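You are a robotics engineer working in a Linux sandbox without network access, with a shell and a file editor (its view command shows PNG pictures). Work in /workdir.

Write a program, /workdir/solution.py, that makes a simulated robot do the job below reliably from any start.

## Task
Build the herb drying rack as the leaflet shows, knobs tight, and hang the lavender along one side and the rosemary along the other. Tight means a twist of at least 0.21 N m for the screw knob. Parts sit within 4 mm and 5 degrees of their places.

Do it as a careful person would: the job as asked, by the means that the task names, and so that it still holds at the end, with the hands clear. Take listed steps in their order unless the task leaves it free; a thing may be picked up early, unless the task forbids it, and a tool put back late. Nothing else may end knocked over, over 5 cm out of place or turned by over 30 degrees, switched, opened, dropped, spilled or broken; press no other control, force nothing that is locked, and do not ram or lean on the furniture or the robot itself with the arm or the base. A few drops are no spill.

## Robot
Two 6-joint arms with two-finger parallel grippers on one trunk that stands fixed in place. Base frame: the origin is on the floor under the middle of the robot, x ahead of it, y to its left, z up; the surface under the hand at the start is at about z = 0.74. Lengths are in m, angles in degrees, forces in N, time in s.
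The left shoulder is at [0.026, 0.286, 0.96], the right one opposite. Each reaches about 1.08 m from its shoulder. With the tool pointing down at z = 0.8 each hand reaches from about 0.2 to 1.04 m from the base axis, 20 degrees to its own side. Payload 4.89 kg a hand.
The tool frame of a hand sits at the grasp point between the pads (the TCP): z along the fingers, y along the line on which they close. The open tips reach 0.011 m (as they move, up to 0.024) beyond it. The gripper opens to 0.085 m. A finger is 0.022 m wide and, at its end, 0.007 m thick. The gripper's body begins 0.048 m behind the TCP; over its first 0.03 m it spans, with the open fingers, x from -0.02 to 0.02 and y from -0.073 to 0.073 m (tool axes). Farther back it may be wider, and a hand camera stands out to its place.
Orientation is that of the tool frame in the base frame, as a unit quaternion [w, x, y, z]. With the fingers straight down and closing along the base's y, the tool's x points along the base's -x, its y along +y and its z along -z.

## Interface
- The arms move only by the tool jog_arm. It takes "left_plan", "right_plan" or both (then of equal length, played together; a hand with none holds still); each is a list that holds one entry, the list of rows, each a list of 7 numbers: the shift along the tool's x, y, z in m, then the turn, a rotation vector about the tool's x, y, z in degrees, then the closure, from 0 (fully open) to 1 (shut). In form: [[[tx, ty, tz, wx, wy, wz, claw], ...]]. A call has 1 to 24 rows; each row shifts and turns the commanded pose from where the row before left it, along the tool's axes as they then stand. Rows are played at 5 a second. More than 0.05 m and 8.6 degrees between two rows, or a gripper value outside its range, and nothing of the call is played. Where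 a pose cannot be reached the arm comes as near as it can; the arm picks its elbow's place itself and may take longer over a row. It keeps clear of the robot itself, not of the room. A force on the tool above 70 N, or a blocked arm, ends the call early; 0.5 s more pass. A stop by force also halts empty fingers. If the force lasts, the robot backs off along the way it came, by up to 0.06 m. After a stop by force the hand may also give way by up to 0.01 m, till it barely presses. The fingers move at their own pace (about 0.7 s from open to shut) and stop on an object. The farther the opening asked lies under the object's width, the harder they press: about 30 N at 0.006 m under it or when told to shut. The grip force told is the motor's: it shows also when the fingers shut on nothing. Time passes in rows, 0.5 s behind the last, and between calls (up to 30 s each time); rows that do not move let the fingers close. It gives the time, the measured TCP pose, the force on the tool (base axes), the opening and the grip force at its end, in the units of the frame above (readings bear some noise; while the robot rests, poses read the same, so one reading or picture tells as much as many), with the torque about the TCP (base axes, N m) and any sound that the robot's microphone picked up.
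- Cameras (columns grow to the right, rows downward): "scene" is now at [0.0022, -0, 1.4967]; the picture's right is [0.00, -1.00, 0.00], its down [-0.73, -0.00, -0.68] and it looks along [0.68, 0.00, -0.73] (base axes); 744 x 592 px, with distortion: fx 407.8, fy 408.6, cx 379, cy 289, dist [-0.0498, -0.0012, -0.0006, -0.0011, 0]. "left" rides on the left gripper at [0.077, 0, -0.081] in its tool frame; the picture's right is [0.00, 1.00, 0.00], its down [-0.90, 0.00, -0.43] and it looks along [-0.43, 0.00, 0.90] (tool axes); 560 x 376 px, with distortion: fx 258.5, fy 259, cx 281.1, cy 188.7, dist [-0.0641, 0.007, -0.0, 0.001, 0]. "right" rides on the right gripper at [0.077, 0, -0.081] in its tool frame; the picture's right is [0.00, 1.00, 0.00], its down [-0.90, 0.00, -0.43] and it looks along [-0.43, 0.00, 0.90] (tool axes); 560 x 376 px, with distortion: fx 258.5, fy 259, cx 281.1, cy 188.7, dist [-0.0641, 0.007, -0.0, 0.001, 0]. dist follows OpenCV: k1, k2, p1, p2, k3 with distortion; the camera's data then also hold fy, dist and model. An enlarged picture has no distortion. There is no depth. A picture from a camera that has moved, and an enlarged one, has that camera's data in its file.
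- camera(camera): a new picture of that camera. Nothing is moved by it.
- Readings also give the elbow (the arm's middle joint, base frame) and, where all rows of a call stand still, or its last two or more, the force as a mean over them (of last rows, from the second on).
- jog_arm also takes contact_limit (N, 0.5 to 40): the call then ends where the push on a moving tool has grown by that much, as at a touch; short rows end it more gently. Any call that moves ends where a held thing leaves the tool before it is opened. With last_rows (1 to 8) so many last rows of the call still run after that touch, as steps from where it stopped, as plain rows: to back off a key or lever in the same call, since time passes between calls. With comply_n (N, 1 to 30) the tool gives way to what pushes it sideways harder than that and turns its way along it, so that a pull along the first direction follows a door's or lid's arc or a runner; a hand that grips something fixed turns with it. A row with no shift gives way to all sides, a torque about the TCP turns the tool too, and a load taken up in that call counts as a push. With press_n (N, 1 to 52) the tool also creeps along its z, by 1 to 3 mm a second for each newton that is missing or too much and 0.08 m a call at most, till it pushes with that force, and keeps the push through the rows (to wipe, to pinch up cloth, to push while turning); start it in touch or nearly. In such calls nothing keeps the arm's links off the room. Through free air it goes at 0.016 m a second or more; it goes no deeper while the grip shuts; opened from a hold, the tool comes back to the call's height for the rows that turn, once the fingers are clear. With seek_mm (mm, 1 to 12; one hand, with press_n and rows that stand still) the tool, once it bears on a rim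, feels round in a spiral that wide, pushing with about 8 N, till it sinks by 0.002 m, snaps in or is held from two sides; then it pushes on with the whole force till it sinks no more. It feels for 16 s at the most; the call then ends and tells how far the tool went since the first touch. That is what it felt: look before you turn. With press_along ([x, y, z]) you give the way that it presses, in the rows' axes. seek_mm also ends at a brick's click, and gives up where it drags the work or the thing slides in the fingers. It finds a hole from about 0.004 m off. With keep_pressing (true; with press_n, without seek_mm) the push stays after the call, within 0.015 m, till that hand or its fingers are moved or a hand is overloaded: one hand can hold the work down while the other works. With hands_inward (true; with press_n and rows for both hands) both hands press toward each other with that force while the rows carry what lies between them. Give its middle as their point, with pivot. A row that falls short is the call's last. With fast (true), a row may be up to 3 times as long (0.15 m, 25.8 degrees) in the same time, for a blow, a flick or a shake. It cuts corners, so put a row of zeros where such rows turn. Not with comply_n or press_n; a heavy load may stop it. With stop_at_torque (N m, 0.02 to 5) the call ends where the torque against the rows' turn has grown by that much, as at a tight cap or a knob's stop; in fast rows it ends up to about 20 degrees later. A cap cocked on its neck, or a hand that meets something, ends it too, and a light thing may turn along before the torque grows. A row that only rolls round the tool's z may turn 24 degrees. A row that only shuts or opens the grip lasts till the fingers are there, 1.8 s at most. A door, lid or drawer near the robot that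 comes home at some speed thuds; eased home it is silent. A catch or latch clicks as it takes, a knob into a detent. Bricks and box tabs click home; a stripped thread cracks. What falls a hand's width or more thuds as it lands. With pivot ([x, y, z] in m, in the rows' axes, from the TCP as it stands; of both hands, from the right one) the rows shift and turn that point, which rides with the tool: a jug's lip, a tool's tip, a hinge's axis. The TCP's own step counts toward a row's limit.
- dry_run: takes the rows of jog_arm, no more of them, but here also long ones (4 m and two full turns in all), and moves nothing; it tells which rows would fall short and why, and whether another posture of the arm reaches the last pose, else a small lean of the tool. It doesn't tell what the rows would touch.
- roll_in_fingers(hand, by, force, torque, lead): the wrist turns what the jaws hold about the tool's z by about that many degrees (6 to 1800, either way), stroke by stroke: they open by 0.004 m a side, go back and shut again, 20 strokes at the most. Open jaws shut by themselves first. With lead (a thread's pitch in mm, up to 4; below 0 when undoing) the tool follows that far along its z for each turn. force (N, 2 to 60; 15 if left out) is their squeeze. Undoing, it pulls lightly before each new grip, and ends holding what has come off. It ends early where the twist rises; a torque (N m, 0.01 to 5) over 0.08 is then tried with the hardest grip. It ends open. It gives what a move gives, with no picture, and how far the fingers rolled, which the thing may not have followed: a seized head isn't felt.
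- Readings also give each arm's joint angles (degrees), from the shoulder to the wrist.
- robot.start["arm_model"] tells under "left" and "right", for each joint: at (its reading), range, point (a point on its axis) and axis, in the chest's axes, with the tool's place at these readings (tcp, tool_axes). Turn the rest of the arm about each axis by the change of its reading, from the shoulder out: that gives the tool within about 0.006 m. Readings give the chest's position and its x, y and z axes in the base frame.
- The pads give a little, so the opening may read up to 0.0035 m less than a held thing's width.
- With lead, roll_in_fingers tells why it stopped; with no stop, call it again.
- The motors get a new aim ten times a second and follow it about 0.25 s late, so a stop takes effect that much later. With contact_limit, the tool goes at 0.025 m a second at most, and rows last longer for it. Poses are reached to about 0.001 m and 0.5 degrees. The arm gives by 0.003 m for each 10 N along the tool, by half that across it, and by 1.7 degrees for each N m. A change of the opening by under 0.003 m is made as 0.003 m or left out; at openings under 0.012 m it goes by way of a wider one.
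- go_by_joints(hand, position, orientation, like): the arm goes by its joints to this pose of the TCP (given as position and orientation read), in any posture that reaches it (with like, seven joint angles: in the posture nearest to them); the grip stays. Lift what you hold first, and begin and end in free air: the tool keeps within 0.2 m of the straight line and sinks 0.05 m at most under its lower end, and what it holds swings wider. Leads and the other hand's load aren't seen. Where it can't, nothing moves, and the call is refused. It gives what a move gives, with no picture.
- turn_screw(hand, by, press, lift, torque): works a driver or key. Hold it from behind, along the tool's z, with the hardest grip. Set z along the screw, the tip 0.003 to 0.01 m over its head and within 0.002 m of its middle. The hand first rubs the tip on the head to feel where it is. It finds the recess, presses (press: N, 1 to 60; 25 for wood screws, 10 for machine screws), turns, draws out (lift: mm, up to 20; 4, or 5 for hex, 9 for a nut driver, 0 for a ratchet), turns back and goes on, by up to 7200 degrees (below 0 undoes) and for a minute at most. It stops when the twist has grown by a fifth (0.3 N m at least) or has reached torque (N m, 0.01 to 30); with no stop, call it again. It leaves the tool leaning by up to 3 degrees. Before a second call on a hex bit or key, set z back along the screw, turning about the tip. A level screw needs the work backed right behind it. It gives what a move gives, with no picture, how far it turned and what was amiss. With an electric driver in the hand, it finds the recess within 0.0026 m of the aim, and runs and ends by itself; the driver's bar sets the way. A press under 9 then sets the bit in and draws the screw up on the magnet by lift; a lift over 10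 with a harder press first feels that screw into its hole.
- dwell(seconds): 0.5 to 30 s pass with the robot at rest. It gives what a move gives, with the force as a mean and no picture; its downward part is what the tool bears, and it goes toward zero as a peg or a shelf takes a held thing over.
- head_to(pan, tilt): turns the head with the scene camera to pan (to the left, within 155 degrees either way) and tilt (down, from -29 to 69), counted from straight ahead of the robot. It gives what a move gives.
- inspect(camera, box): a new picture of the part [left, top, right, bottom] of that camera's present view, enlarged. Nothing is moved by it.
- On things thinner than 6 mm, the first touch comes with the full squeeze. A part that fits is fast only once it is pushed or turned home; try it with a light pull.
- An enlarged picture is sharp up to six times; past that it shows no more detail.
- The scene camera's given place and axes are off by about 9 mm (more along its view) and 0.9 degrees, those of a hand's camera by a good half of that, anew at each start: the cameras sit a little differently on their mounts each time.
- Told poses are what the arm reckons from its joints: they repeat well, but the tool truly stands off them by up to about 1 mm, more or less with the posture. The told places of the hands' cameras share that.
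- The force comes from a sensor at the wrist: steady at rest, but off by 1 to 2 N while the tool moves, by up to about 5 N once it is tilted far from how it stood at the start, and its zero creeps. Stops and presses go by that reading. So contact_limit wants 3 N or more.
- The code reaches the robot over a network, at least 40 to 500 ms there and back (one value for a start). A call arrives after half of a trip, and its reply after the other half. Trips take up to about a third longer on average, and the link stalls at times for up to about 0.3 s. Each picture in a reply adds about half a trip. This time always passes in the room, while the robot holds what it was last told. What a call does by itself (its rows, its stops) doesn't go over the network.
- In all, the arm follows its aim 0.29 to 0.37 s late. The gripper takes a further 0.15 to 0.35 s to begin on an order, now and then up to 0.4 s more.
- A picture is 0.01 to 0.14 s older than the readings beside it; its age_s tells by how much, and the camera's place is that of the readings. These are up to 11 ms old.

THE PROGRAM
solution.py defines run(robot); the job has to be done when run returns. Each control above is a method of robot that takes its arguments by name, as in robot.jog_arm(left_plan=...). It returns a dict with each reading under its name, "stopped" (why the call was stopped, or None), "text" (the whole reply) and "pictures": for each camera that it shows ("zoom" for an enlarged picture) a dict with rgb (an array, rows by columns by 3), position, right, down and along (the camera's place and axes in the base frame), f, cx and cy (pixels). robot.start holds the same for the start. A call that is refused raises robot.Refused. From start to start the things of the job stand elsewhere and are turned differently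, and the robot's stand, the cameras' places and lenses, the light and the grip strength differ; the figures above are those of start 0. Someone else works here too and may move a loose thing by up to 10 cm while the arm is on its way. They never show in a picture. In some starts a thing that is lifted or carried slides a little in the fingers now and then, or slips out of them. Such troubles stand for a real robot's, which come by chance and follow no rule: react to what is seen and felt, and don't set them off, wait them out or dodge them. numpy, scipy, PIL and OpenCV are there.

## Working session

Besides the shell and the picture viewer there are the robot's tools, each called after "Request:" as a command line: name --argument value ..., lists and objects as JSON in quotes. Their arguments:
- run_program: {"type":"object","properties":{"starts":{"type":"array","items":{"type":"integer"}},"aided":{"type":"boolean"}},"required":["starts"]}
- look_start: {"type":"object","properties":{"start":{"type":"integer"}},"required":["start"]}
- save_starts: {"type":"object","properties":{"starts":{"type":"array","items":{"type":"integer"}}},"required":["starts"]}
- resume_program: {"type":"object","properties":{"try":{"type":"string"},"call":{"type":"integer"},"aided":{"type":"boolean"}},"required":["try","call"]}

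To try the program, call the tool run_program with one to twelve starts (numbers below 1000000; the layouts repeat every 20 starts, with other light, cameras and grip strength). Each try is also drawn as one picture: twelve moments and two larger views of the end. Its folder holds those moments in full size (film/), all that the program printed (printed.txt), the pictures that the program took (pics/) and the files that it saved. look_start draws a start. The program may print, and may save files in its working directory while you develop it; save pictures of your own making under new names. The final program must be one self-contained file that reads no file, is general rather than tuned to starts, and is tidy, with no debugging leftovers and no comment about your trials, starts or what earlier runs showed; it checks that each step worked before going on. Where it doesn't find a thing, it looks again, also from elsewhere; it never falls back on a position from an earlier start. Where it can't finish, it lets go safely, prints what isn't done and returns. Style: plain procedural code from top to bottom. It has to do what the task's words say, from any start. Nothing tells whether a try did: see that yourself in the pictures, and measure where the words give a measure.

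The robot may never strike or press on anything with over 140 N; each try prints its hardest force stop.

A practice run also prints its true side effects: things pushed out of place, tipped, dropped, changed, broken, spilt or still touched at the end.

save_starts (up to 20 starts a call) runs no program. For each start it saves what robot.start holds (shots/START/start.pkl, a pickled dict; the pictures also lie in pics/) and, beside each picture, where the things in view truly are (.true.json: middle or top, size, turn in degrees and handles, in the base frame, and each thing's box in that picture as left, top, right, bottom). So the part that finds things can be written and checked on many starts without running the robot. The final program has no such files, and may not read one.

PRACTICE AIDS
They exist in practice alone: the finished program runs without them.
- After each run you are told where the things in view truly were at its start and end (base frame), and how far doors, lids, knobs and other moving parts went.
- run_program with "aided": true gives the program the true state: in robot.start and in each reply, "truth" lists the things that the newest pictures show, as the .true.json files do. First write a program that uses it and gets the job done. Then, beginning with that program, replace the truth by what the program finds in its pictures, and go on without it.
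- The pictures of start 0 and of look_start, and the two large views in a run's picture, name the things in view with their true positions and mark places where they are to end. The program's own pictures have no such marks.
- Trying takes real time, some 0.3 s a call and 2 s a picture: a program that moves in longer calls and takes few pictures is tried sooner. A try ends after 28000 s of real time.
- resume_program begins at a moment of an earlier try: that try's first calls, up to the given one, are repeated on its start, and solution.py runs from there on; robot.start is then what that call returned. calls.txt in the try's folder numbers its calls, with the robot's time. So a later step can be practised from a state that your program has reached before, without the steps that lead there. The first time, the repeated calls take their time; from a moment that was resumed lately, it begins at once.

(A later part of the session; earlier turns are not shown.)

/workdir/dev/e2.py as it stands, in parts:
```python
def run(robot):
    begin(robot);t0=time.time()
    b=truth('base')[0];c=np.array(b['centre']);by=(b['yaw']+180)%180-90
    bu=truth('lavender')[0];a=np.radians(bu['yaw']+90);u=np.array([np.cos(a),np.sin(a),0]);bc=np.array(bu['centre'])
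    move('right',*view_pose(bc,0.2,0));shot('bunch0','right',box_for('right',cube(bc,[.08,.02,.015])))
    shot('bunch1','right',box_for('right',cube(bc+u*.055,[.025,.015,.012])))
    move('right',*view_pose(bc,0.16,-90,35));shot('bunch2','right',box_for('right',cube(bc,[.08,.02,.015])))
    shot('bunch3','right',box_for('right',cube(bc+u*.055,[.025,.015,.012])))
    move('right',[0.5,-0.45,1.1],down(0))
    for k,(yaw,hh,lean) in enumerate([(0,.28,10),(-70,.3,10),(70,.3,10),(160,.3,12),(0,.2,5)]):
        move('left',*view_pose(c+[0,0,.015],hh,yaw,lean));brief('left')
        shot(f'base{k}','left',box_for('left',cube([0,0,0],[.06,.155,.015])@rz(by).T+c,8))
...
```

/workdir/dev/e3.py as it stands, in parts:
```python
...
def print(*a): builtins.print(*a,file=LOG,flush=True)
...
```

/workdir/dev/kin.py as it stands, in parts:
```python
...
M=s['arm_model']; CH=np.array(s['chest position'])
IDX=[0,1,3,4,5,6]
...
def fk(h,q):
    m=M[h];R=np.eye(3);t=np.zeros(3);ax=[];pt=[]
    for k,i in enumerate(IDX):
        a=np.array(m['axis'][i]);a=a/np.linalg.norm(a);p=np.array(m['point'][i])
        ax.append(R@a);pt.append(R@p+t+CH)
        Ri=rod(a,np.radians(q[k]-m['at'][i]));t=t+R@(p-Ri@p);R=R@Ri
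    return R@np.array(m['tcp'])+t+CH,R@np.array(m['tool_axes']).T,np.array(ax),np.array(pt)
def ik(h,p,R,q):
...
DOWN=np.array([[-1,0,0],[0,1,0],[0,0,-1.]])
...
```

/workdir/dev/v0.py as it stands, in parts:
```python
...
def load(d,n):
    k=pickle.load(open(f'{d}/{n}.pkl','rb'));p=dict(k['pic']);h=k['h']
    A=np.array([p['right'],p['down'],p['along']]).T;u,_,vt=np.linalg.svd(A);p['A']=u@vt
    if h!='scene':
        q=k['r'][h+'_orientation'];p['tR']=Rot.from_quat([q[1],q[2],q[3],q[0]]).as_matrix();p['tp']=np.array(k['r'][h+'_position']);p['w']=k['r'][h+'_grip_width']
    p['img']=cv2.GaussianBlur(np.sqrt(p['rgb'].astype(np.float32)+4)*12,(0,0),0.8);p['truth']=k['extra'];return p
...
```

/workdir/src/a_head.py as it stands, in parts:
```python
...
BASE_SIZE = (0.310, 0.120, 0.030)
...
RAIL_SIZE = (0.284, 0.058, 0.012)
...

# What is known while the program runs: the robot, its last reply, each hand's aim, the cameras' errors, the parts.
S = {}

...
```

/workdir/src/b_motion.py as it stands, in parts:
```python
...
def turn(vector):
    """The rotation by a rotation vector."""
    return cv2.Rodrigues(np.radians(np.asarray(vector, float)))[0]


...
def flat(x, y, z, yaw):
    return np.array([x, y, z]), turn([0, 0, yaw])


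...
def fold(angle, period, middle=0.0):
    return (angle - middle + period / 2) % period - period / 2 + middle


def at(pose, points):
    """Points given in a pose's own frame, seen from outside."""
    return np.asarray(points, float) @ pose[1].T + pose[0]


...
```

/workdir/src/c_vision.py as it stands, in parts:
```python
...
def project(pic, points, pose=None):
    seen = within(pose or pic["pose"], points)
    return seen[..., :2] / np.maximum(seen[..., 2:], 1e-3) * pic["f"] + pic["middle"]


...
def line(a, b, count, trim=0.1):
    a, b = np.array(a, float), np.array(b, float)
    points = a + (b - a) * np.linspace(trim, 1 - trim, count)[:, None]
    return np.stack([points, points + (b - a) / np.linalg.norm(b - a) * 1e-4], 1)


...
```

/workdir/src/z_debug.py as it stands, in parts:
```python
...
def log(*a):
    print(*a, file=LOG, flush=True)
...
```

View /tmp/a.png

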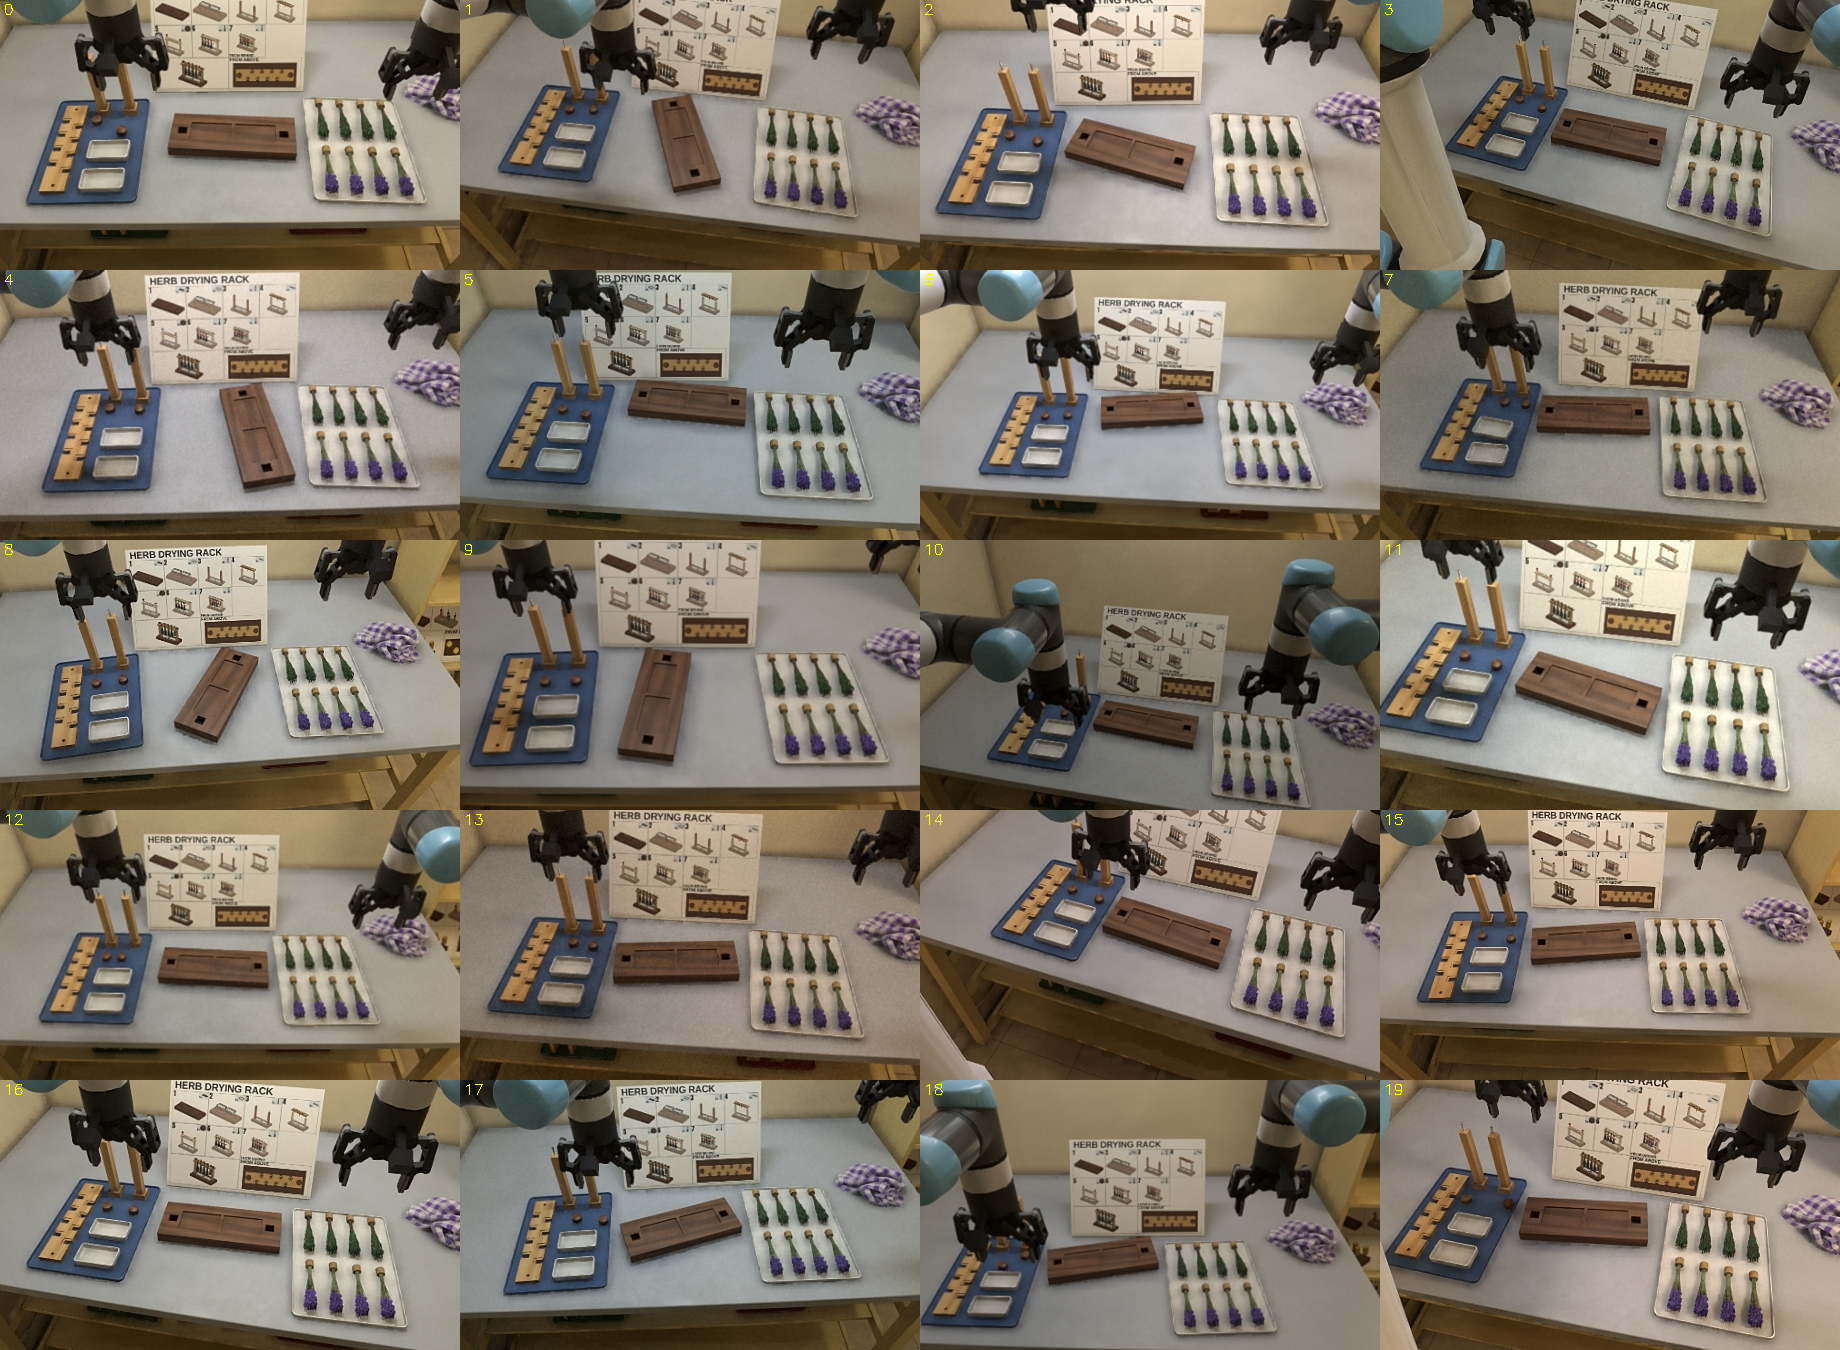

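```bash
cd /workdir; cat dev/kin.py; python3 - <<'E'
import json,numpy as np,sys
sys.path.insert(0,'dev')
for s in range(20):
    T=json.load(open(f'shots/{s}/pics/000_scene.true.json'))['things']
    b=[t for t in T if 'base' in t['name']][0]; c=np.array(b['centre'][:2]); a=np.radians(b['yaw']); u=np.array([np.cos(a),np.sin(a)]); v=np.array([-u[1],u[0]])
    L=np.array([.06,.42])
    sock=max(np.linalg.norm(c+k*.126*u-L) for k in(-1,1))
    app=max(np.linalg.norm(c+k*x*u+k*.055*v-L) for k in(-1,1) for x in (-.0615,.0825))
    app2=max(np.linalg.norm(c+k*x*u-k*.055*v-L) for k in(-1,1) for x in (-.0615,.0825))
    d=[t for t in T if 'dish' in t['name']]; kn=[t for t in T if 'knob' in t['name']]; po=[t for t in T if 'post' in t['name']]; r=[t for t in T if 'rail' in t['name']]
    print(s,c,b['yaw'],f'sock {sock:.3f} app {app:.3f} {app2:.3f}','dish',[(t['centre'][:2],t['yaw']) for t in d],'knob',[t['centre'][:2] for t in kn],'post',[t['centre'][:2] for t in po],'rail',[(t['centre'][:2],t['yaw']) for t in r])
E
```

```text
import numpy as np, pickle
from scipy.spatial.transform import Rotation as Rot
s=pickle.load(open('/workdir/shots/0/start.pkl','rb'))
M=s['arm_model']; CH=np.array(s['chest position'])
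IDX=[0,1,3,4,5,6]
def rod(a,t):
    K=np.array([[0,-a[2],a[1]],[a[2],0,-a[0]],[-a[1],a[0],0]]);return np.eye(3)+np.sin(t)*K+(1-np.cos(t))*K@K
def fk(h,q):
    m=M[h];R=np.eye(3);t=np.zeros(3);ax=[];pt=[]
    for k,i in enumerate(IDX):
        a=np.array(m['axis'][i]);a=a/np.linalg.norm(a);p=np.array(m['point'][i])
        ax.append(R@a);pt.append(R@p+t+CH)
        Ri=rod(a,np.radians(q[k]-m['at'][i]));t=t+R@(p-Ri@p);R=R@Ri
    return R@np.array(m['tcp'])+t+CH,R@np.array(m['tool_axes']).T,np.array(ax),np.array(pt)
def ik(h,p,R,q):
    q=np.array(q,float)
    for it in range(60):
        p0,R0,ax,pt=fk(h,q)
        e=np.r_[p-p0,0.3*Rot.from_matrix(R@R0.T).as_rotvec()]
        if np.linalg.norm(e)<1e-4: return q
        J=np.vstack([np.cross(ax,p0-pt).T,0.3*ax.T])
        d=np.degrees(np.linalg.solve(J.T@J+1e-5*np.eye(6),J.T@e));q+=d*min(1,15/np.abs(d).max())
    return None
DOWN=np.array([[-1,0,0],[0,1,0],[0,0,-1.]])
if __name__=='__main__':
    import json
    for h in M:
        q0=[M[h]['at'][i] for i in IDX]; print(np.round(fk(h,q0)[3],3))
    q0=[M['left']['at'][i] for i in IDX]
    for i in range(20):
        T=json.load(open(f'/workdir/shots/{i}/pics/000_scene.true.json'))['things']
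        b=[t for t in T if 'base' in t['name']][0]; a=np.radians(b['yaw']);u=np.array([np.cos(a),np.sin(a),0]);v=np.array([-u[1],u[0],0])
        o=[]
        for du,dv in[(.126,0),(-.126,0),(.084,.055),(-.084,.055),(.084,-.055),(-.084,-.055)]:
            p=np.array(b['centre'])+du*u+dv*v;p[2]=0.98
            q=ik('left',p,DOWN,q0);o.append(None if q is None else round(q[2]))
        po=[]
        for t in T:
            if 'post' in t['name']:
                q=ik('left',np.r_[t['centre'][:2],0.97],DOWN,q0);po.append(None if q is None else round(q[2]))
        print(i,b['centre'],b['yaw'],o,po)
0 [ 0.688 -0.029] -94.0 sock 0.845 app 0.863 0.851 dish [([0.555, 0.275], -89.0), ([0.645, 0.276], -89.0)] knob [[0.748, 0.326], [0.709, 0.255]] post [[0.791, 0.318], [0.792, 0.243]] rail [([0.664, 0.389], 1.0)]
1 [0.618 0.085] -160.0 sock 0.737 app 0.732 0.746 dish [([0.508, 0.382], -89.0), ([0.598, 0.383], -89.0)] knob [[0.684, 0.43], [0.693, 0.36]] post [[0.744, 0.424], [0.745, 0.349]] rail [([0.618, 0.495], 1.0)]
2 [0.588 0.047] -106.0 sock 0.698 app 0.728 0.720 dish [([0.454, 0.323], -91.0), ([0.544, 0.321], -91.0)] knob [[0.633, 0.371], [0.615, 0.292]] post [[0.691, 0.357], [0.69, 0.282]] rail [([0.568, 0.432], -1.0)]
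3 [0.628 0.193] -88.0 sock 0.672 app 0.697 0.688 dish [([0.506, 0.458], -90.0), ([0.596, 0.458], -90.0)] knob [[0.689, 0.504], [0.675, 0.422]] post [[0.743, 0.497], [0.743, 0.422]] rail [([0.618, 0.57], 0.0)]
4 [ 0.665 -0.088] 9.0 sock 0.878 app 0.872 0.886 dish [([0.562, 0.241], -89.0), ([0.652, 0.242], -89.0)] knob [[0.756, 0.291], [0.751, 0.21]] post [[0.799, 0.282], [0.799, 0.207]] rail [([0.673, 0.354], 1.0)]
5 [0.774 0.061] -94.0 sock 0.856 app 0.883 0.874 dish [([0.556, 0.358], -90.0), ([0.646, 0.358], -90.0)] knob [[0.725, 0.397], [0.709, 0.329]] post [[0.793, 0.397], [0.793, 0.322]] rail [([0.668, 0.47], 0.0)]
6 [0.813 0.031] -82.0 sock 0.926 app 0.941 0.928 dish [([0.604, 0.321], -89.0), ([0.694, 0.322], -89.0)] knob [[0.767, 0.356], [0.773, 0.287]] post [[0.841, 0.362], [0.841, 0.287]] rail [([0.715, 0.434], 1.0)]
7 [0.673 0.081] -86.0 sock 0.776 app 0.792 0.780 dish [([0.51, 0.341], -90.0), ([0.596, 0.353], 82.0)] knob [[0.694, 0.348], [0.694, 0.285]] post [[0.747, 0.379], [0.747, 0.304]] rail [([0.622, 0.453], 0.0)]
8 [ 0.669 -0.06 ] 152.0 sock 0.900 app 0.850 0.867 dish [([0.557, 0.231], -84.0), ([0.646, 0.24], -84.0)] knob [[0.721, 0.287], [0.729, 0.212]] post [[0.789, 0.294], [0.796, 0.22]] rail [([0.657, 0.354], 6.0)]
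9 [0.618 0.036] 172.0 sock 0.792 app 0.757 0.776 dish [([0.508, 0.267], -87.0), ([0.597, 0.272], -87.0)] knob [[0.674, 0.315], [0.678, 0.24]] post [[0.742, 0.318], [0.746, 0.243]] rail [([0.614, 0.385], 3.0)]
10 [0.823 0.14 ] -95.0 sock 0.854 app 0.890 0.883 dish [([0.662, 0.401], -90.0), ([0.752, 0.401], -90.0)] knob [[0.821, 0.408], [0.831, 0.365]] post [[0.899, 0.44], [0.899, 0.365]] rail [([0.774, 0.513], 0.0)]
11 [0.624 0.13 ] 79.0 sock 0.680 app 0.713 0.706 dish [([0.506, 0.408], -90.0), ([0.596, 0.408], -90.0)] knob [[0.675, 0.447], [0.66, 0.361]] post [[0.743, 0.447], [0.743, 0.372]] rail [([0.618, 0.52], 0.0)]
12 [0.688 0.019] -93.0 sock 0.815 app 0.835 0.824 dish [([0.556, 0.308], -91.0), ([0.646, 0.306], -91.0)] knob [[0.726, 0.344], [0.725, 0.298]] post [[0.794, 0.343], [0.793, 0.268]] rail [([0.67, 0.418], -1.0)]
13 [0.735 0.081] -84.0 sock 0.830 app 0.847 0.835 dish [([0.608, 0.344], -91.0), ([0.698, 0.343], -91.0)] knob [[0.785, 0.362], [0.776, 0.306]] post [[0.845, 0.38], [0.844, 0.305]] rail [([0.721, 0.455], -1.0)]
14 [0.665 0.181] -94.0 sock 0.699 app 0.730 0.723 dish [([0.559, 0.444], -91.0), ([0.65, 0.433], -91.0)] knob [[0.729, 0.479], [0.718, 0.391]] post [[0.797, 0.477], [0.795, 0.402]] rail [([0.674, 0.553], -1.0)]
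15 [0.662 0.078] -83.0 sock 0.774 app 0.786 0.773 dish [([0.511, 0.345], -88.0), ([0.601, 0.348], -88.0)] knob [[0.678, 0.389], [0.669, 0.301]] post [[0.746, 0.391], [0.749, 0.316]] rail [([0.598, 0.458], -175.0)]
16 [0.711 0.127] -88.0 sock 0.778 app 0.801 0.791 dish [([0.562, 0.408], -90.0), ([0.652, 0.409], -90.0)] knob [[0.731, 0.448], [0.731, 0.373]] post [[0.799, 0.448], [0.799, 0.373]] rail [([0.673, 0.521], 0.0)]
17 [ 0.678 -0.025] -73.0 sock 0.865 app 0.861 0.844 dish [([0.557, 0.247], -87.0), ([0.647, 0.251], -87.0)] knob [[0.73, 0.266], [0.719, 0.19]] post [[0.792, 0.297], [0.796, 0.222]] rail [([0.664, 0.364], 3.0)]
18 [0.837 0.138] -77.0 sock 0.901 app 0.918 0.906 dish [([0.656, 0.408], -90.0), ([0.746, 0.408], -90.0)] knob [[0.805, 0.422], [0.85, 0.368]] post [[0.893, 0.447], [0.893, 0.372]] rail [([0.768, 0.52], 0.0)]
19 [0.615 0.18 ] -82.0 sock 0.679 app 0.696 0.684 dish [([0.454, 0.459], -91.0), ([0.544, 0.457], -91.0)] knob [[0.625, 0.505], [0.633, 0.39]] post [[0.692, 0.493], [0.69, 0.419]] rail [([0.568, 0.569], -1.0)]
```

```bash
cd /workdir/dev; python3 - <<'E'
from kin import *
q0=[M['left']['at'][i] for i in IDX]
print(np.round(fk('left',q0)[3],3), np.round(fk('left',q0)[2],2))
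for az in (-50,-30,0):
  for lean in (0,15,30):
    out=[]
    for z in (.76,.8,.93,.96,1.0,1.05,1.1,1.15):
        d=np.array([np.cos(np.radians(az)),np.sin(np.radians(az)),0]);R=Rot.from_rotvec(np.radians(lean)*np.cross(d,[0,0,1])).as_matrix()@DOWN
        q=q0;best=0;b20=0
        for r in np.arange(.6,1.2,.005):
            p=np.array([.06,.42,z])+r*d;q2=ik('left',p,R,q)
            if q2 is None:break
            q=q2;best=r
            if abs(q[2])>20:b20=r
        out.append(f'{z}:{best:.3f}/{b20:.3f}')
    print(az,lean,*out)
E
```

```text
[[0.06  0.42  0.96 ]
 [0.026 0.286 0.96 ]
 [0.103 0.402 1.383]
 [0.473 0.306 1.295]
 [0.441 0.183 1.295]
 [0.538 0.158 1.195]] [[ 0.    0.   -1.  ]
 [ 0.25  0.97  0.  ]
 [ 0.25  0.97  0.  ]
 [-0.25 -0.97  0.  ]
 [ 0.97 -0.25  0.  ]
 [-0.    0.    1.  ]]
-50 0 0.76:0.925/0.910 0.8:0.920/0.910 0.93:0.895/0.885 0.96:0.890/0.875 1.0:0.875/0.860 1.05:0.855/0.840 1.1:0.830/0.815 1.15:0.800/0.790
-50 15 0.76:0.985/0.970 0.8:0.980/0.970 0.93:0.965/0.950 0.96:0.955/0.945 1.0:0.945/0.935 1.05:0.930/0.915 1.1:0.905/0.895 1.15:0.880/0.865
-50 30 0.76:1.030/1.020 0.8:1.030/1.020 0.93:1.020/1.010 0.96:1.015/1.005 1.0:1.010/0.995 1.05:0.995/0.980 1.1:0.975/0.965 1.15:0.955/0.940
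-30 0 0.76:0.925/0.910 0.8:0.920/0.910 0.93:0.895/0.885 0.96:0.890/0.875 1.0:0.875/0.860 1.05:0.855/0.840 1.1:0.830/0.815 1.15:0.800/0.790
-30 15 0.76:0.985/0.970 0.8:0.980/0.970 0.93:0.965/0.950 0.96:0.955/0.945 1.0:0.945/0.935 1.05:0.930/0.915 1.1:0.905/0.895 1.15:0.880/0.865
-30 30 0.76:1.030/1.020 0.8:1.030/1.020 0.93:1.020/1.010 0.96:1.015/1.005 1.0:1.010/0.995 1.05:0.995/0.980 1.1:0.975/0.965 1.15:0.955/0.940
0 0 0.76:0.925/0.910 0.8:0.920/0.910 0.93:0.895/0.885 0.96:0.890/0.875 1.0:0.875/0.860 1.05:0.855/0.840 1.1:0.830/0.815 1.15:0.800/0.790
0 15 0.76:0.985/0.970 0.8:0.980/0.970 0.93:0.965/0.950 0.96:0.955/0.945 1.0:0.945/0.935 1.05:0.930/0.915 1.1:0.905/0.895 1.15:0.880/0.865
0 30 0.76:1.030/1.020 0.8:1.030/1.020 0.93:1.020/1.010 0.96:1.015/1.005 1.0:1.010/0.995 1.05:0.995/0.980 1.1:0.975/0.965 1.15:0.955/0.940
```

```bash
cd /workdir; grep -A7 "knob over" runs/006_start0/log.txt | cut -c1-330 | head -24; cat > dev/lib.py <<'E'
import pickle,json,cv2,numpy as np,glob,sys,os
G={}
def load(parts='a_head b_motion c_vision d_finding'):
    src=''.join(open(f'/workdir/src/{p}.py').read() for p in parts.split() if os.path.exists(f'/workdir/src/{p}.py'))
    G.update(log=lambda *a:None,log_fit=lambda *a:None,log_pic=lambda *a:None,log_move=lambda *a:None)
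    exec(compile(src,'src','exec'),G); return G
def shot(s,cam):
    st=pickle.load(open(f'/workdir/shots/{s}/start.pkl','rb'));p=st['pictures'][cam]
    K=np.array([[p['f'],0,p['cx']],[0,p.get('fy',p['f']),p['cy']],[0,0,1]]);K2=K.copy();K2[1,1]=p['f']
    rgb=cv2.undistort(p['rgb'],K,np.array(p['dist']),None,K2)
    pose=(np.array(p['position']),np.array([p['right'],p['down'],p['along']]).T)
    return dict(camera=cam,told=pose,pose=pose,rgb=rgb,f=p['f'],middle=np.array([p['cx'],p['cy']])),json.load(open(f'/workdir/shots/{s}/pics/000_{cam}.true.json'))['things']
def logged(run,n):
    d=glob.glob('/workdir/runs/'+run+'*')[0] if not os.path.isdir('/workdir/runs/'+run) else '/workdir/runs/'+run
    p=pickle.load(open(f'{d}/p{n:03d}.pkl','rb'));p['rgb']=cv2.imdecode(p['png'],1);return p
E
python3 - <<'E'
import sys;sys.path.insert(0,'/workdir/dev')
from lib import *
load();import matplotlib;matplotlib.use('Agg');import matplotlib.pyplot as plt
fig,ax=plt.subplots(2,3,figsize=(18,11))
for k,(s,cam) in enumerate([(0,'scene'),(5,'scene'),(13,'scene'),(10,'left'),(12,'right'),(4,'left')]):
    p,T=shot(s,cam);im=p['rgb'][170:400,170:600] if cam=='scene' else p['rgb'][:250]
    im=cv2.GaussianBlur(im,(0,0),.8).reshape(-1,3)[::3].astype(float);L=np.log(im+6)
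    a=ax.flat[k];a.scatter(L[:,0]-L[:,1],L[:,2]-L[:,1],c=im/255,s=3);a.set_xlim(-.8,.9);a.set_ylim(-1.1,1.2);a.grid();a.set_title(f'{s} {cam}')
plt.tight_layout();plt.savefig('/tmp/a.png',dpi=80)
E
```

```text
knob over [-0.80856667  0.32813997  5.91044658]
pic 24 left f=476
  t=205 l p=[ 680.2 -155.7  977. ] z=[-0.6  0.8] yaw=179.7 F=[-0.4, 0.0, -0.5] w=41.3 g=0 roll ['fingers rolled: 1080.0', 'strokes: 7']
int angles: [33.8, 54.8, 0.0, 33.0, 86.9, 90.3, -146.5]
left_elbow: [0.345, 0.221, 1.205]
right_position: [0.4996, -0.45, 1.0999]
right_orientation: [0.0, 0.0, 1.0, 0.0]
right_wrist_force: [0.1, 0.0, 0.4]
--
knob over [-0.46723348  0.76901695  5.03531865]
pic 29 left f=476
  t=391 l p=[696.7  95.5 977.5] z=[0.1 0.2] yaw=-169.6 F=[-0.1, -0.4, -0.1] w=42.1 g=0 roll ['fingers rolled: 1070.0', 'strokes: 7']
nt angles: [16.2, 31.7, 0.0, 73.5, 105.1, 90.2, -153.3]
left_elbow: [0.2721, 0.351, 1.322]
right_position: [0.4995, -0.45, 1.0999]
right_orientation: [0.0, 0.0, 1.0, 0.0]
right_wrist_force: [0.3, 0.1, 0.5]Traceback (most recent call last):
  File "<stdin>", line 3, in <module>
ModuleNotFoundError: No module named 'matplotlib'
```

View /tmp/a.png

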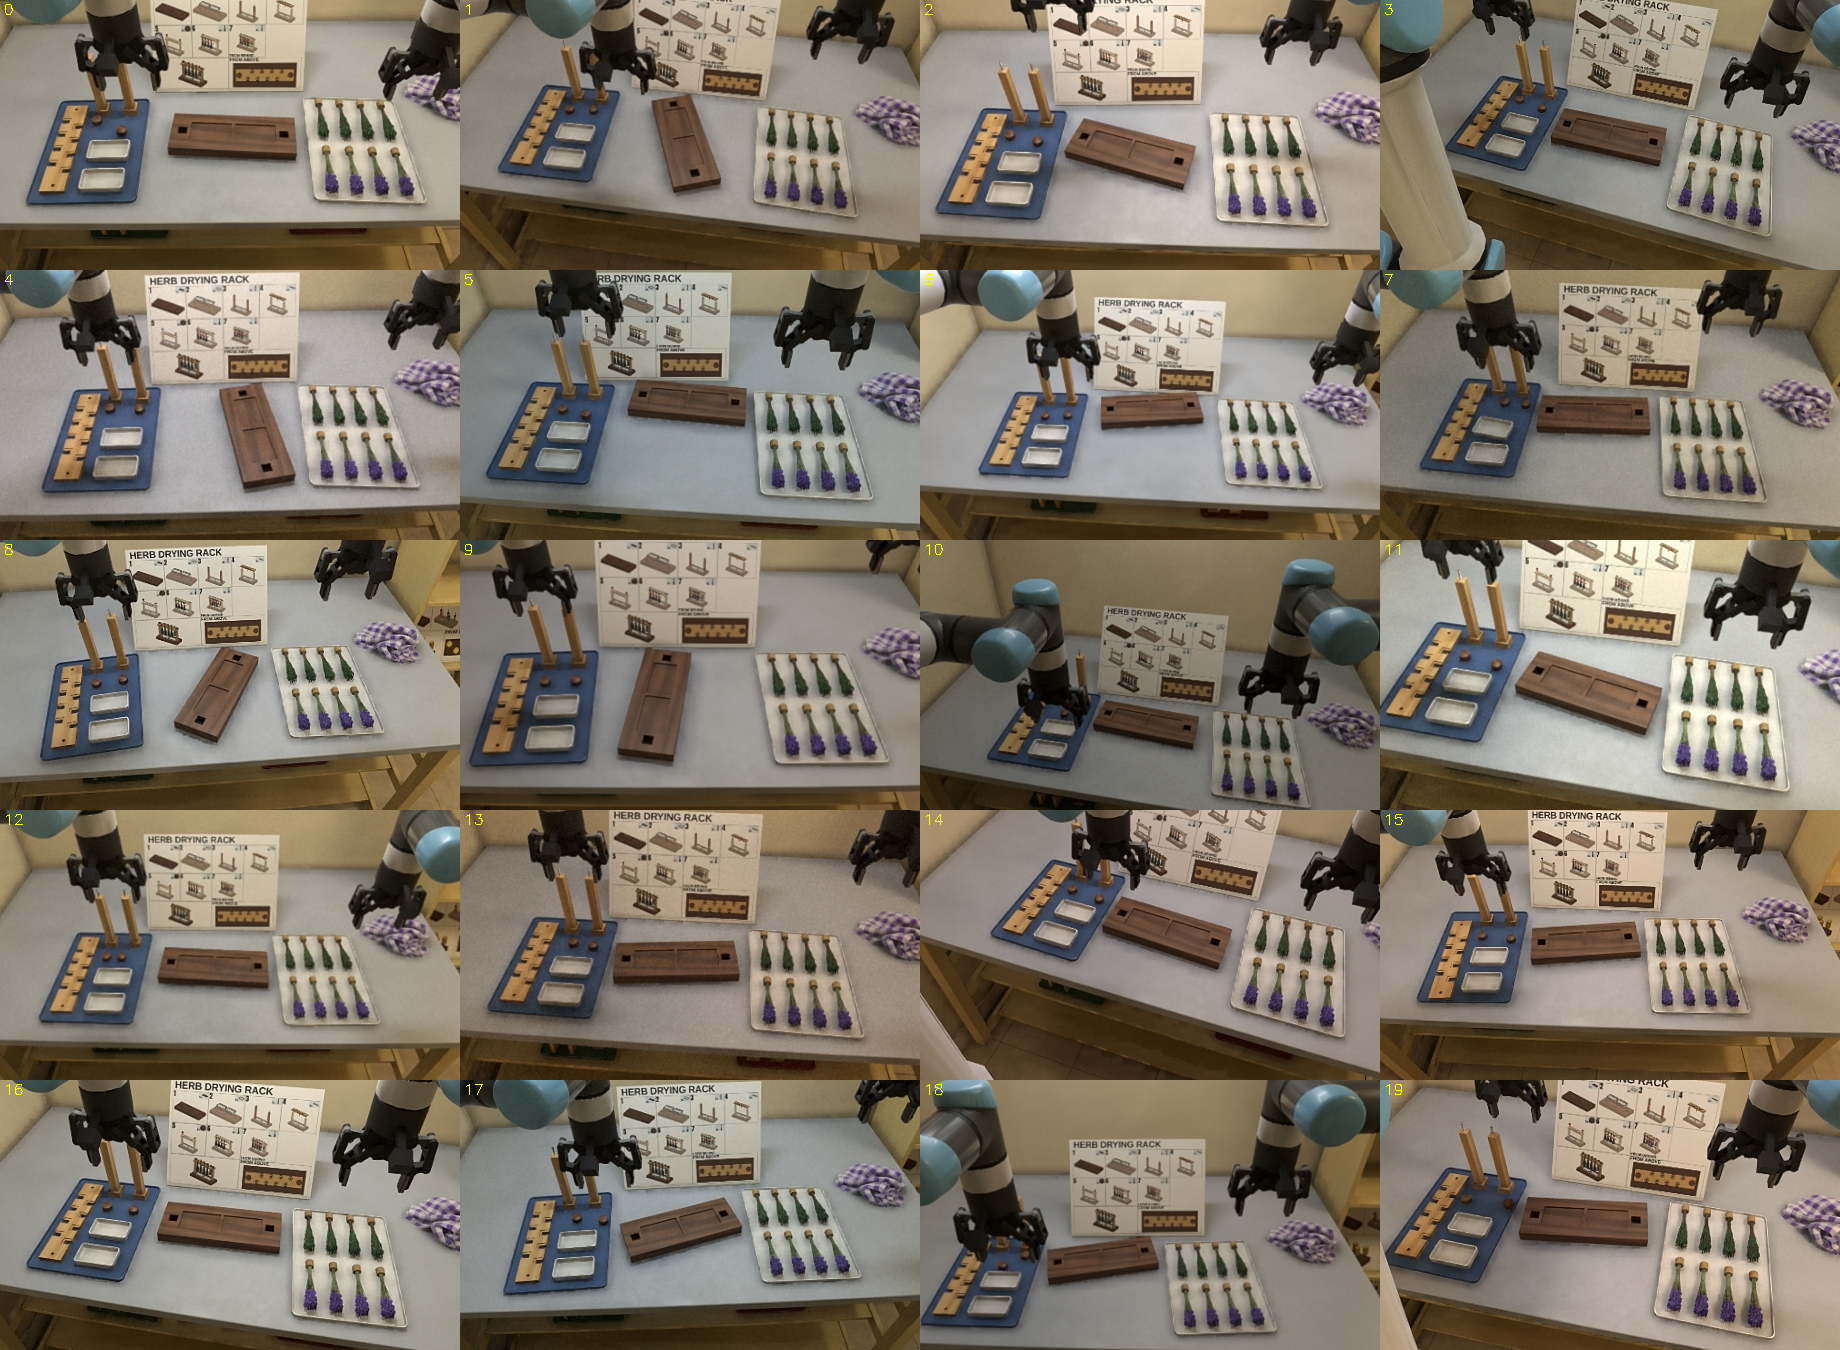

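```bash
cd /workdir; python3 - <<'E'
import sys;sys.path.insert(0,'/workdir/dev')
from lib import *
ims=[]
for k,(s,cam) in enumerate([(0,'scene'),(5,'scene'),(13,'scene'),(10,'left'),(12,'right'),(4,'left')]):
    p,T=shot(s,cam);im=p['rgb'][170:400,170:600] if cam=='scene' else p['rgb'][:250]
    im=cv2.GaussianBlur(im,(0,0),.8).reshape(-1,3).astype(float);L=np.log(im+6)
    c=np.full((440,400,3),255,np.uint8)
    for g in np.arange(-1,1.1,.25):
        cv2.line(c,(int(200+g*200),0),(int(200+g*200),440),(200,200,200) if g else (0,0,0));cv2.line(c,(0,int(220-g*200)),(400,int(220-g*200)),(200,200,200) if g else (0,0,0))
    x=np.clip(200+200*(L[:,0]-L[:,1]),0,399).astype(int);y=np.clip(220-200*(L[:,2]-L[:,1]),0,439).astype(int);c[y,x]=im[:,::-1]
    ims.append(c)
cv2.imwrite('/tmp/a.png',np.vstack([np.hstack(ims[:3]),np.hstack(ims[3:])]))
E
```

```text
(no output)
```

View /tmp/a.png

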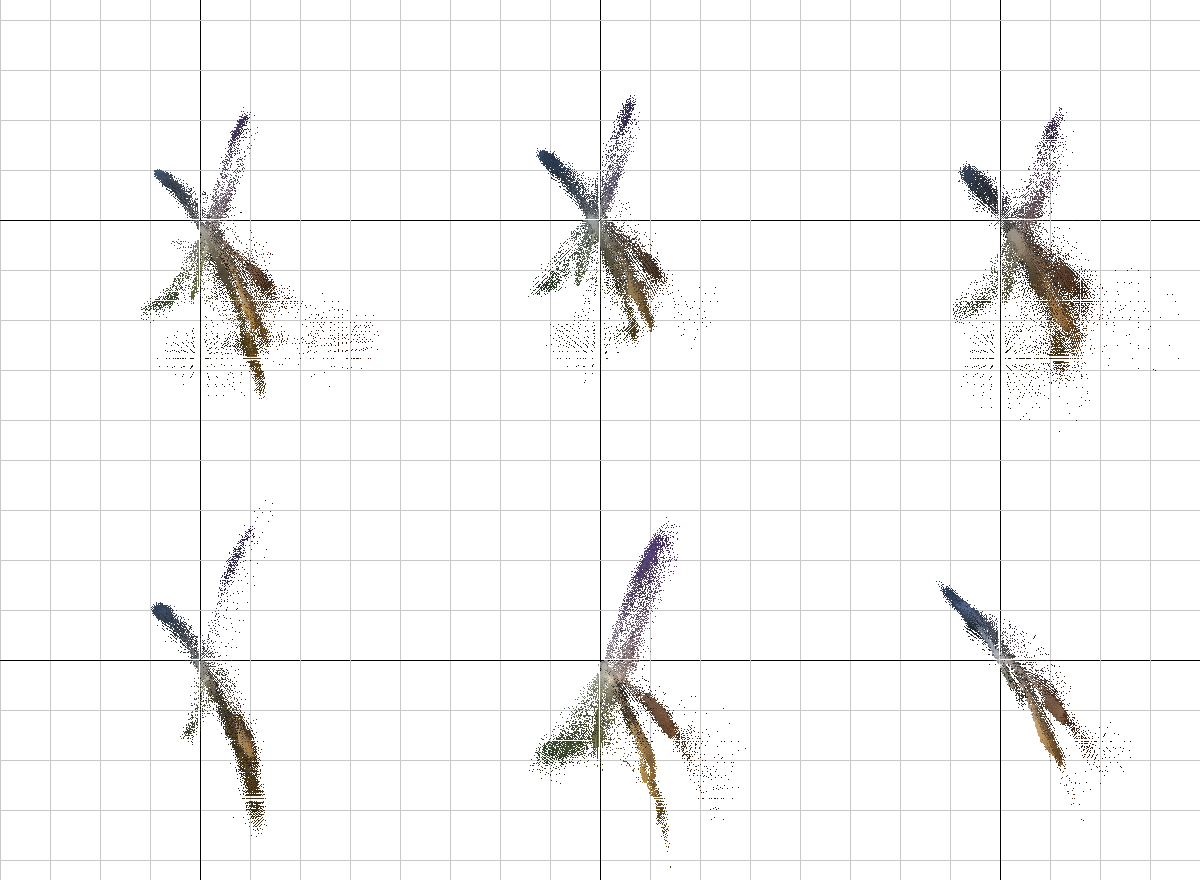

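```bash
cd /workdir; cat > src/d_finding.py <<'E'

# ---------------------------------------------------------------------------------------------------- finding by colour

def chroma(rgb):
    """Each pixel's tint as a complex number: how much redder, and how much bluer, than green it is."""
    logs = np.log(cv2.GaussianBlur(rgb.astype(np.float32), (0, 0), 0.8) + 6)
    return logs[..., 0] - logs[..., 1] + 1j * (logs[..., 2] - logs[..., 1])


def grey_point(rgb):
    tint = chroma(rgb)[rgb.max(2) > 60]
    tint = tint[np.abs(tint) < 0.22]
    return np.median(tint.real) + 1j * np.median(tint.imag)


def colour_map(pic, name):
    """How well each pixel matches a colour, from 0 to 1."""
    if name not in pic:
        tint = chroma(pic["rgb"]) - S["grey"][pic["camera"]]
        if name == "pale":
            match = np.clip((0.22 - np.abs(tint)) / 0.08, 0, 1) * np.clip((pic["rgb"].max(2) - 40.0) / 20, 0, 1)
        else:
            hue, width, least = COLOURS[name]
            match = np.clip(2 - 2 * np.abs(fold(np.angle(tint, deg=True) - hue, 360)) / width, 0, 1)
            match *= np.clip((np.abs(tint) - least) / 0.08, 0, 1)
        pic[name] = match.astype(np.float32)
    return pic[name]


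def plan_grid(low, high):
    return np.stack(np.meshgrid(*(np.arange(a, b, CELL) for a, b in zip(low[:2], high[:2])), indexing="ij"), -1)


def plan_view(pic, image, grid, z):
    """The image as seen from straight above, for what lies at the height z."""
    points = np.dstack([grid, np.full(grid.shape[:2], z)])
    blur = 0.4 * CELL * pic["f"] / max(pic["pose"][0][2] - z, 0.05)
    uv = project(pic, points).astype(np.float32)
    return cv2.remap(cv2.GaussianBlur(image, (0, 0), blur), uv, None, cv2.INTER_LINEAR)


def patch(half_x, half_y, x=0.0):
    cells = plan_grid((-half_x, -half_y), (half_x, half_y)).reshape(-1, 2)
    return cells - cells.mean(0) + [x, 0]


def border(half_x, half_y, width, x=0.0):
    cells = patch(half_x + width, half_y + width)
    return cells[(np.abs(cells) > [half_x, half_y]).any(1)] + [x, 0]


def pattern(kind):
    """A part's colours as layers of (colour, height over its support, weight, points), and the yaws to try."""
    if kind in ("base", "rail"):
        colour, (x, y, z) = ("brown", np.array(BASE_SIZE) / 2) if kind == "base" else ("wood", np.array(RAIL_SIZE) / 2)
        return [(colour, z, 1, patch(x, y)), (colour, z, -1, border(x + z / 2, y + z / 2, 0.012))], range(0, 180, 4)
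    if kind == "dish":
        return [("pale", 0.012, 1, patch(0.048, 0.027)), ("pale", 0.012, -1, border(0.052, 0.032, 0.008)),
                ], range(0, 180, 6)
    if kind == "knob":
        return [("brown", 0.01, 1, patch(0.012, 0.012)), ("brown", 0.01, -1, border(0.02, 0.02, 0.008))], [0]
    if kind == "post":
        layers = [("wood", z, 0.25, patch(0.009, 0.009)) for z in (0.04, 0.09, 0.14, 0.183)]
        return layers + [("wood", z, -0.4, border(0.016, 0.016, 0.008)) for z in (0.09, 0.186)], [0]
    head = "purple" if kind == "lavender" else "green"
    return [("wood", 0.01, 0.4, patch(0.008, 0.008, 0.009)), ("wood", 0.01, -0.4, border(0.014, 0.014, 0.008, 0.009)),
            ("stem", 0.011, 0.2, patch(0.022, 0.004, 0.05)), ("pale", 0.011, -0.2, patch(0.022, 0.004, 0.05)),
            (head, 0.014, 0.4, patch(0.02, 0.009, 0.118))], range(0, 360, 5)


def search(pic, kind, low, high, floor):
    """The places between low and high where the picture shows such a part, as (score, x, y, yaw), the best first."""
    layers, yaws = pattern(kind)
    size = int(max(np.linalg.norm(points, axis=1).max() for *_, points in layers) / CELL) + 2
    grid = plan_grid(np.array(low[:2]) - size * CELL, np.array(high[:2]) + size * CELL)
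    views = {(colour, z): plan_view(pic, colour_map(pic, colour), grid, floor + z) for colour, z, *_ in layers}
    best, best_yaw = np.full(grid.shape[:2], -1.0), np.zeros(grid.shape[:2])
    for yaw in yaws:
        kernels = {key: np.zeros((2 * size + 1,) * 2, np.float32) for key in views}
        for colour, z, weight, points in layers:
            cells = np.rint(points @ turn([0, 0, yaw])[:2, :2].T / CELL).astype(int) + size
            np.add.at(kernels[colour, z], tuple(cells.T), weight / len(points))
        score = sum(cv2.filter2D(views[key], -1, kernels[key], borderType=cv2.BORDER_CONSTANT) for key in views)
        best_yaw[score > best] = yaw
        best = np.maximum(best, score)
    best, best_yaw, grid = (a[size:-size, size:-size] for a in (best, best_yaw, grid))
    found, apart = [], {"base": 0.1, "rail": 0.1, "dish": 0.05}.get(kind, 0.022)
    while best.max() > 0.2 and len(found) < 10:
        cell = np.unravel_index(best.argmax(), best.shape)
        found.append((best[cell], *grid[cell], best_yaw[cell]))
        best[np.linalg.norm(grid - grid[cell], axis=2) < apart] = 0
    return found

E
python3 - <<'E'
import re
p='/workdir/src/a_head.py';s=open(p).read()
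s=s.replace('''
# What is known''','''
# Colours as hue, width of hue and least strength, and the cell size of views from above.
COLOURS = {"brown": (-40, 18, 0.13), "wood": (-65, 16, 0.22), "stem": (-110, 50, 0.08), "green": (-125, 34, 0.12),
           "purple": (72, 28, 0.2)}
CELL = 0.0025

# What is known''');open(p,'w').write(s)
E
cat > dev/t1.py <<'E'
from lib import *
import time
load();globals().update(G)
for s in map(int,sys.argv[1:]):
    p,T=shot(s,'scene');S['grey']={'scene':grey_point(p['rgb'])};o=[];t0=time.time()
    for kind,nm in [('base','base'),('rail','rail'),('dish','dish'),('knob','knob'),('post','post'),('lavender','lavender'),('rosemary','rosemary')]:
        f=search(p,kind,(.35,-.6),(1.0,.7),.744)
        tr=[np.array(t['centre'][:2])+([.069,0] if 'bunch' in t['name'] else 0) for t in T if nm in t['name']]
        good=[c for c in f if tr and min(np.hypot(*(np.array(c[1:3])-t)) for t in tr)<.035];bad=[c for c in f if c not in good]
        o.append(f"{kind[:4]} {'/'.join('%.0f'%(100*c[0]) for c in good)}|{'%.0f'%(100*bad[0][0]) if bad else ''}")
    print(s,*o,f'{time.time()-t0:.1f}s')
E
cd dev; python3 t1.py $(seq 0 19)
```

```text
0 base 84|42 rail 88|51 dish 84/79|75 knob |74 post 61/59/55|52 lave 80/80/79/79|40 rose 69/69/65/63|54 6.4s
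1 base |81 rail |87 dish 74|71 knob |70 post 65/60/42/37|53 lave 78/73/73/71|35 rose 62/59/58/53|47 6.3s
2 base 90|49 rail 89|50 dish 74/74|71 knob |71 post 65/65/62/59/50/48|53 lave 89/84/81/76|32 rose 68/63/59/58|58 6.3s
3 base 87|48 rail 87|60 dish 82/80|70 knob |71 post 66/66/51/49|62 lave 82/80/78/73|35 rose 69/67/61/58|48 6.3s
4 base |85 rail 85|51 dish 84|85 knob |73 post 49|63 lave 71/70/70|73 rose 61/56/52|59 6.4s
5 base 89|47 rail 82|51 dish 91/89|68 knob |72 post 55/53/51/49|68 lave 74/69/67/67|39 rose 54/54/51/51|61 6.4s
6 base 84|46 rail 75|52 dish 90/89|74 knob |79 post 54/42|50 lave 50/48/46/43|55 rose |84 6.3s
7 base 92|49 rail 81|52 dish 89/85|74 knob |72 post 50/46/42|63 lave 77/76/75/69/31|35 rose 65/59/56/53|47 6.3s
8 base 88|59 rail 83|50 dish 80/79|77 knob |73 post 68/64/49/48|55 lave 76/76/74/73/32|39 rose 62/62/61/58|47 6.5s
9 base 77|57 rail 86|49 dish 85/84|75 knob |73 post 67/61/60/50/48/46|54 lave 80/77/76/75|35 rose 61/60/60/59|49 6.5s
10 base 86|44 rail 54|45 dish 91/88|67 knob |61 post 42|44 lave 71/69/66/63|51 rose 60/59/53/53|68 6.4s
11 base 89|49 rail |90 dish |71 knob |75 post 65/64/61/56|56 lave 82/80/80/80/31/31/30/30|34 rose 67/64/64/59|49 6.4s
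12 base 94|50 rail 86|48 dish 87/83|70 knob |71 post 52/52/46/45|65 lave 67/66/66/61|38 rose 54/51/51/50|41 6.5s
13 base 84|42 rail 88|52 dish 83/81|70 knob |71 post 67/61/51/46/43|60 lave 80/80/76/76|56 rose 68/65/62/59|72 6.6s
14 base 90|48 rail 85|59 dish 81/77|69 knob |74 post 33|44 lave 83/82/82/79|46 rose 71/68/66/63|60 6.5s
15 base 83|44 rail 85|49 dish 84/78|69 knob |74 post 63/57/56/49|56 lave 89/87/81/78|33 rose 68/67/64/62|52 6.4s
16 base 84|42 rail 89|49 dish 83/79|72 knob |73 post 61/54/52/49/48|64 lave 80/79/79/79|38 rose 69/68/63/61|52 6.5s
17 base 86|48 rail 83|52 dish 85/80|69 knob |72 post 64/53/48/39|53 lave 73/71/71/69|38 rose 58/55/53|58 6.5s
18 base 81|41 rail 75|47 dish 87/86|69 knob 62|71 post 39|42 lave 71/70/68/67|55 rose 55/54|75 6.8s
19 base 81|44 rail 88|60 dish 72/66|70 knob 72/70|75 post 66/65/63/61/49/47|53 lave 89/88/86/83|34 rose 73/71/68/68|55 6.8s
```

```bash
cd /workdir/dev; cat > cls.py <<'E'
from lib import *
load();globals().update(G)
def paint(p):
    out=np.zeros(p['rgb'].shape,np.float32)
    for n,c in dict(pale=(90,90,90),stem=(0,130,130),brown=(0,0,255),wood=(0,230,255),green=(0,255,0),purple=(255,0,200)).items():
        m=colour_map(p,n)[...,None];out=out*(1-m)+m*np.array(c)
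    return out.astype(np.uint8)
if __name__=='__main__':
    rows=[]
    for s,cam in [(13,'scene'),(10,'left'),(12,'right')]:
        p,T=shot(s,cam);S['grey']={cam:grey_point(p['rgb'])};print(S['grey'])
        a=np.hstack([p['rgb'][...,::-1],paint(p)]) if cam!='scene' else np.hstack([cv2.resize(x[200:400,170:620],(560,249)) for x in (p['rgb'][...,::-1],paint(p))])
        rows.append(a[:290])
    cv2.imwrite('/tmp/a.png',np.vstack(rows))
E
python3 cls.py
```

```text
{'scene': np.complex64(0.07733369-0.09478474j)}
{'left': np.complex64(0.0129618645-0.038693428j)}
{'right': np.complex64(0.049018383-0.08758974j)}
```

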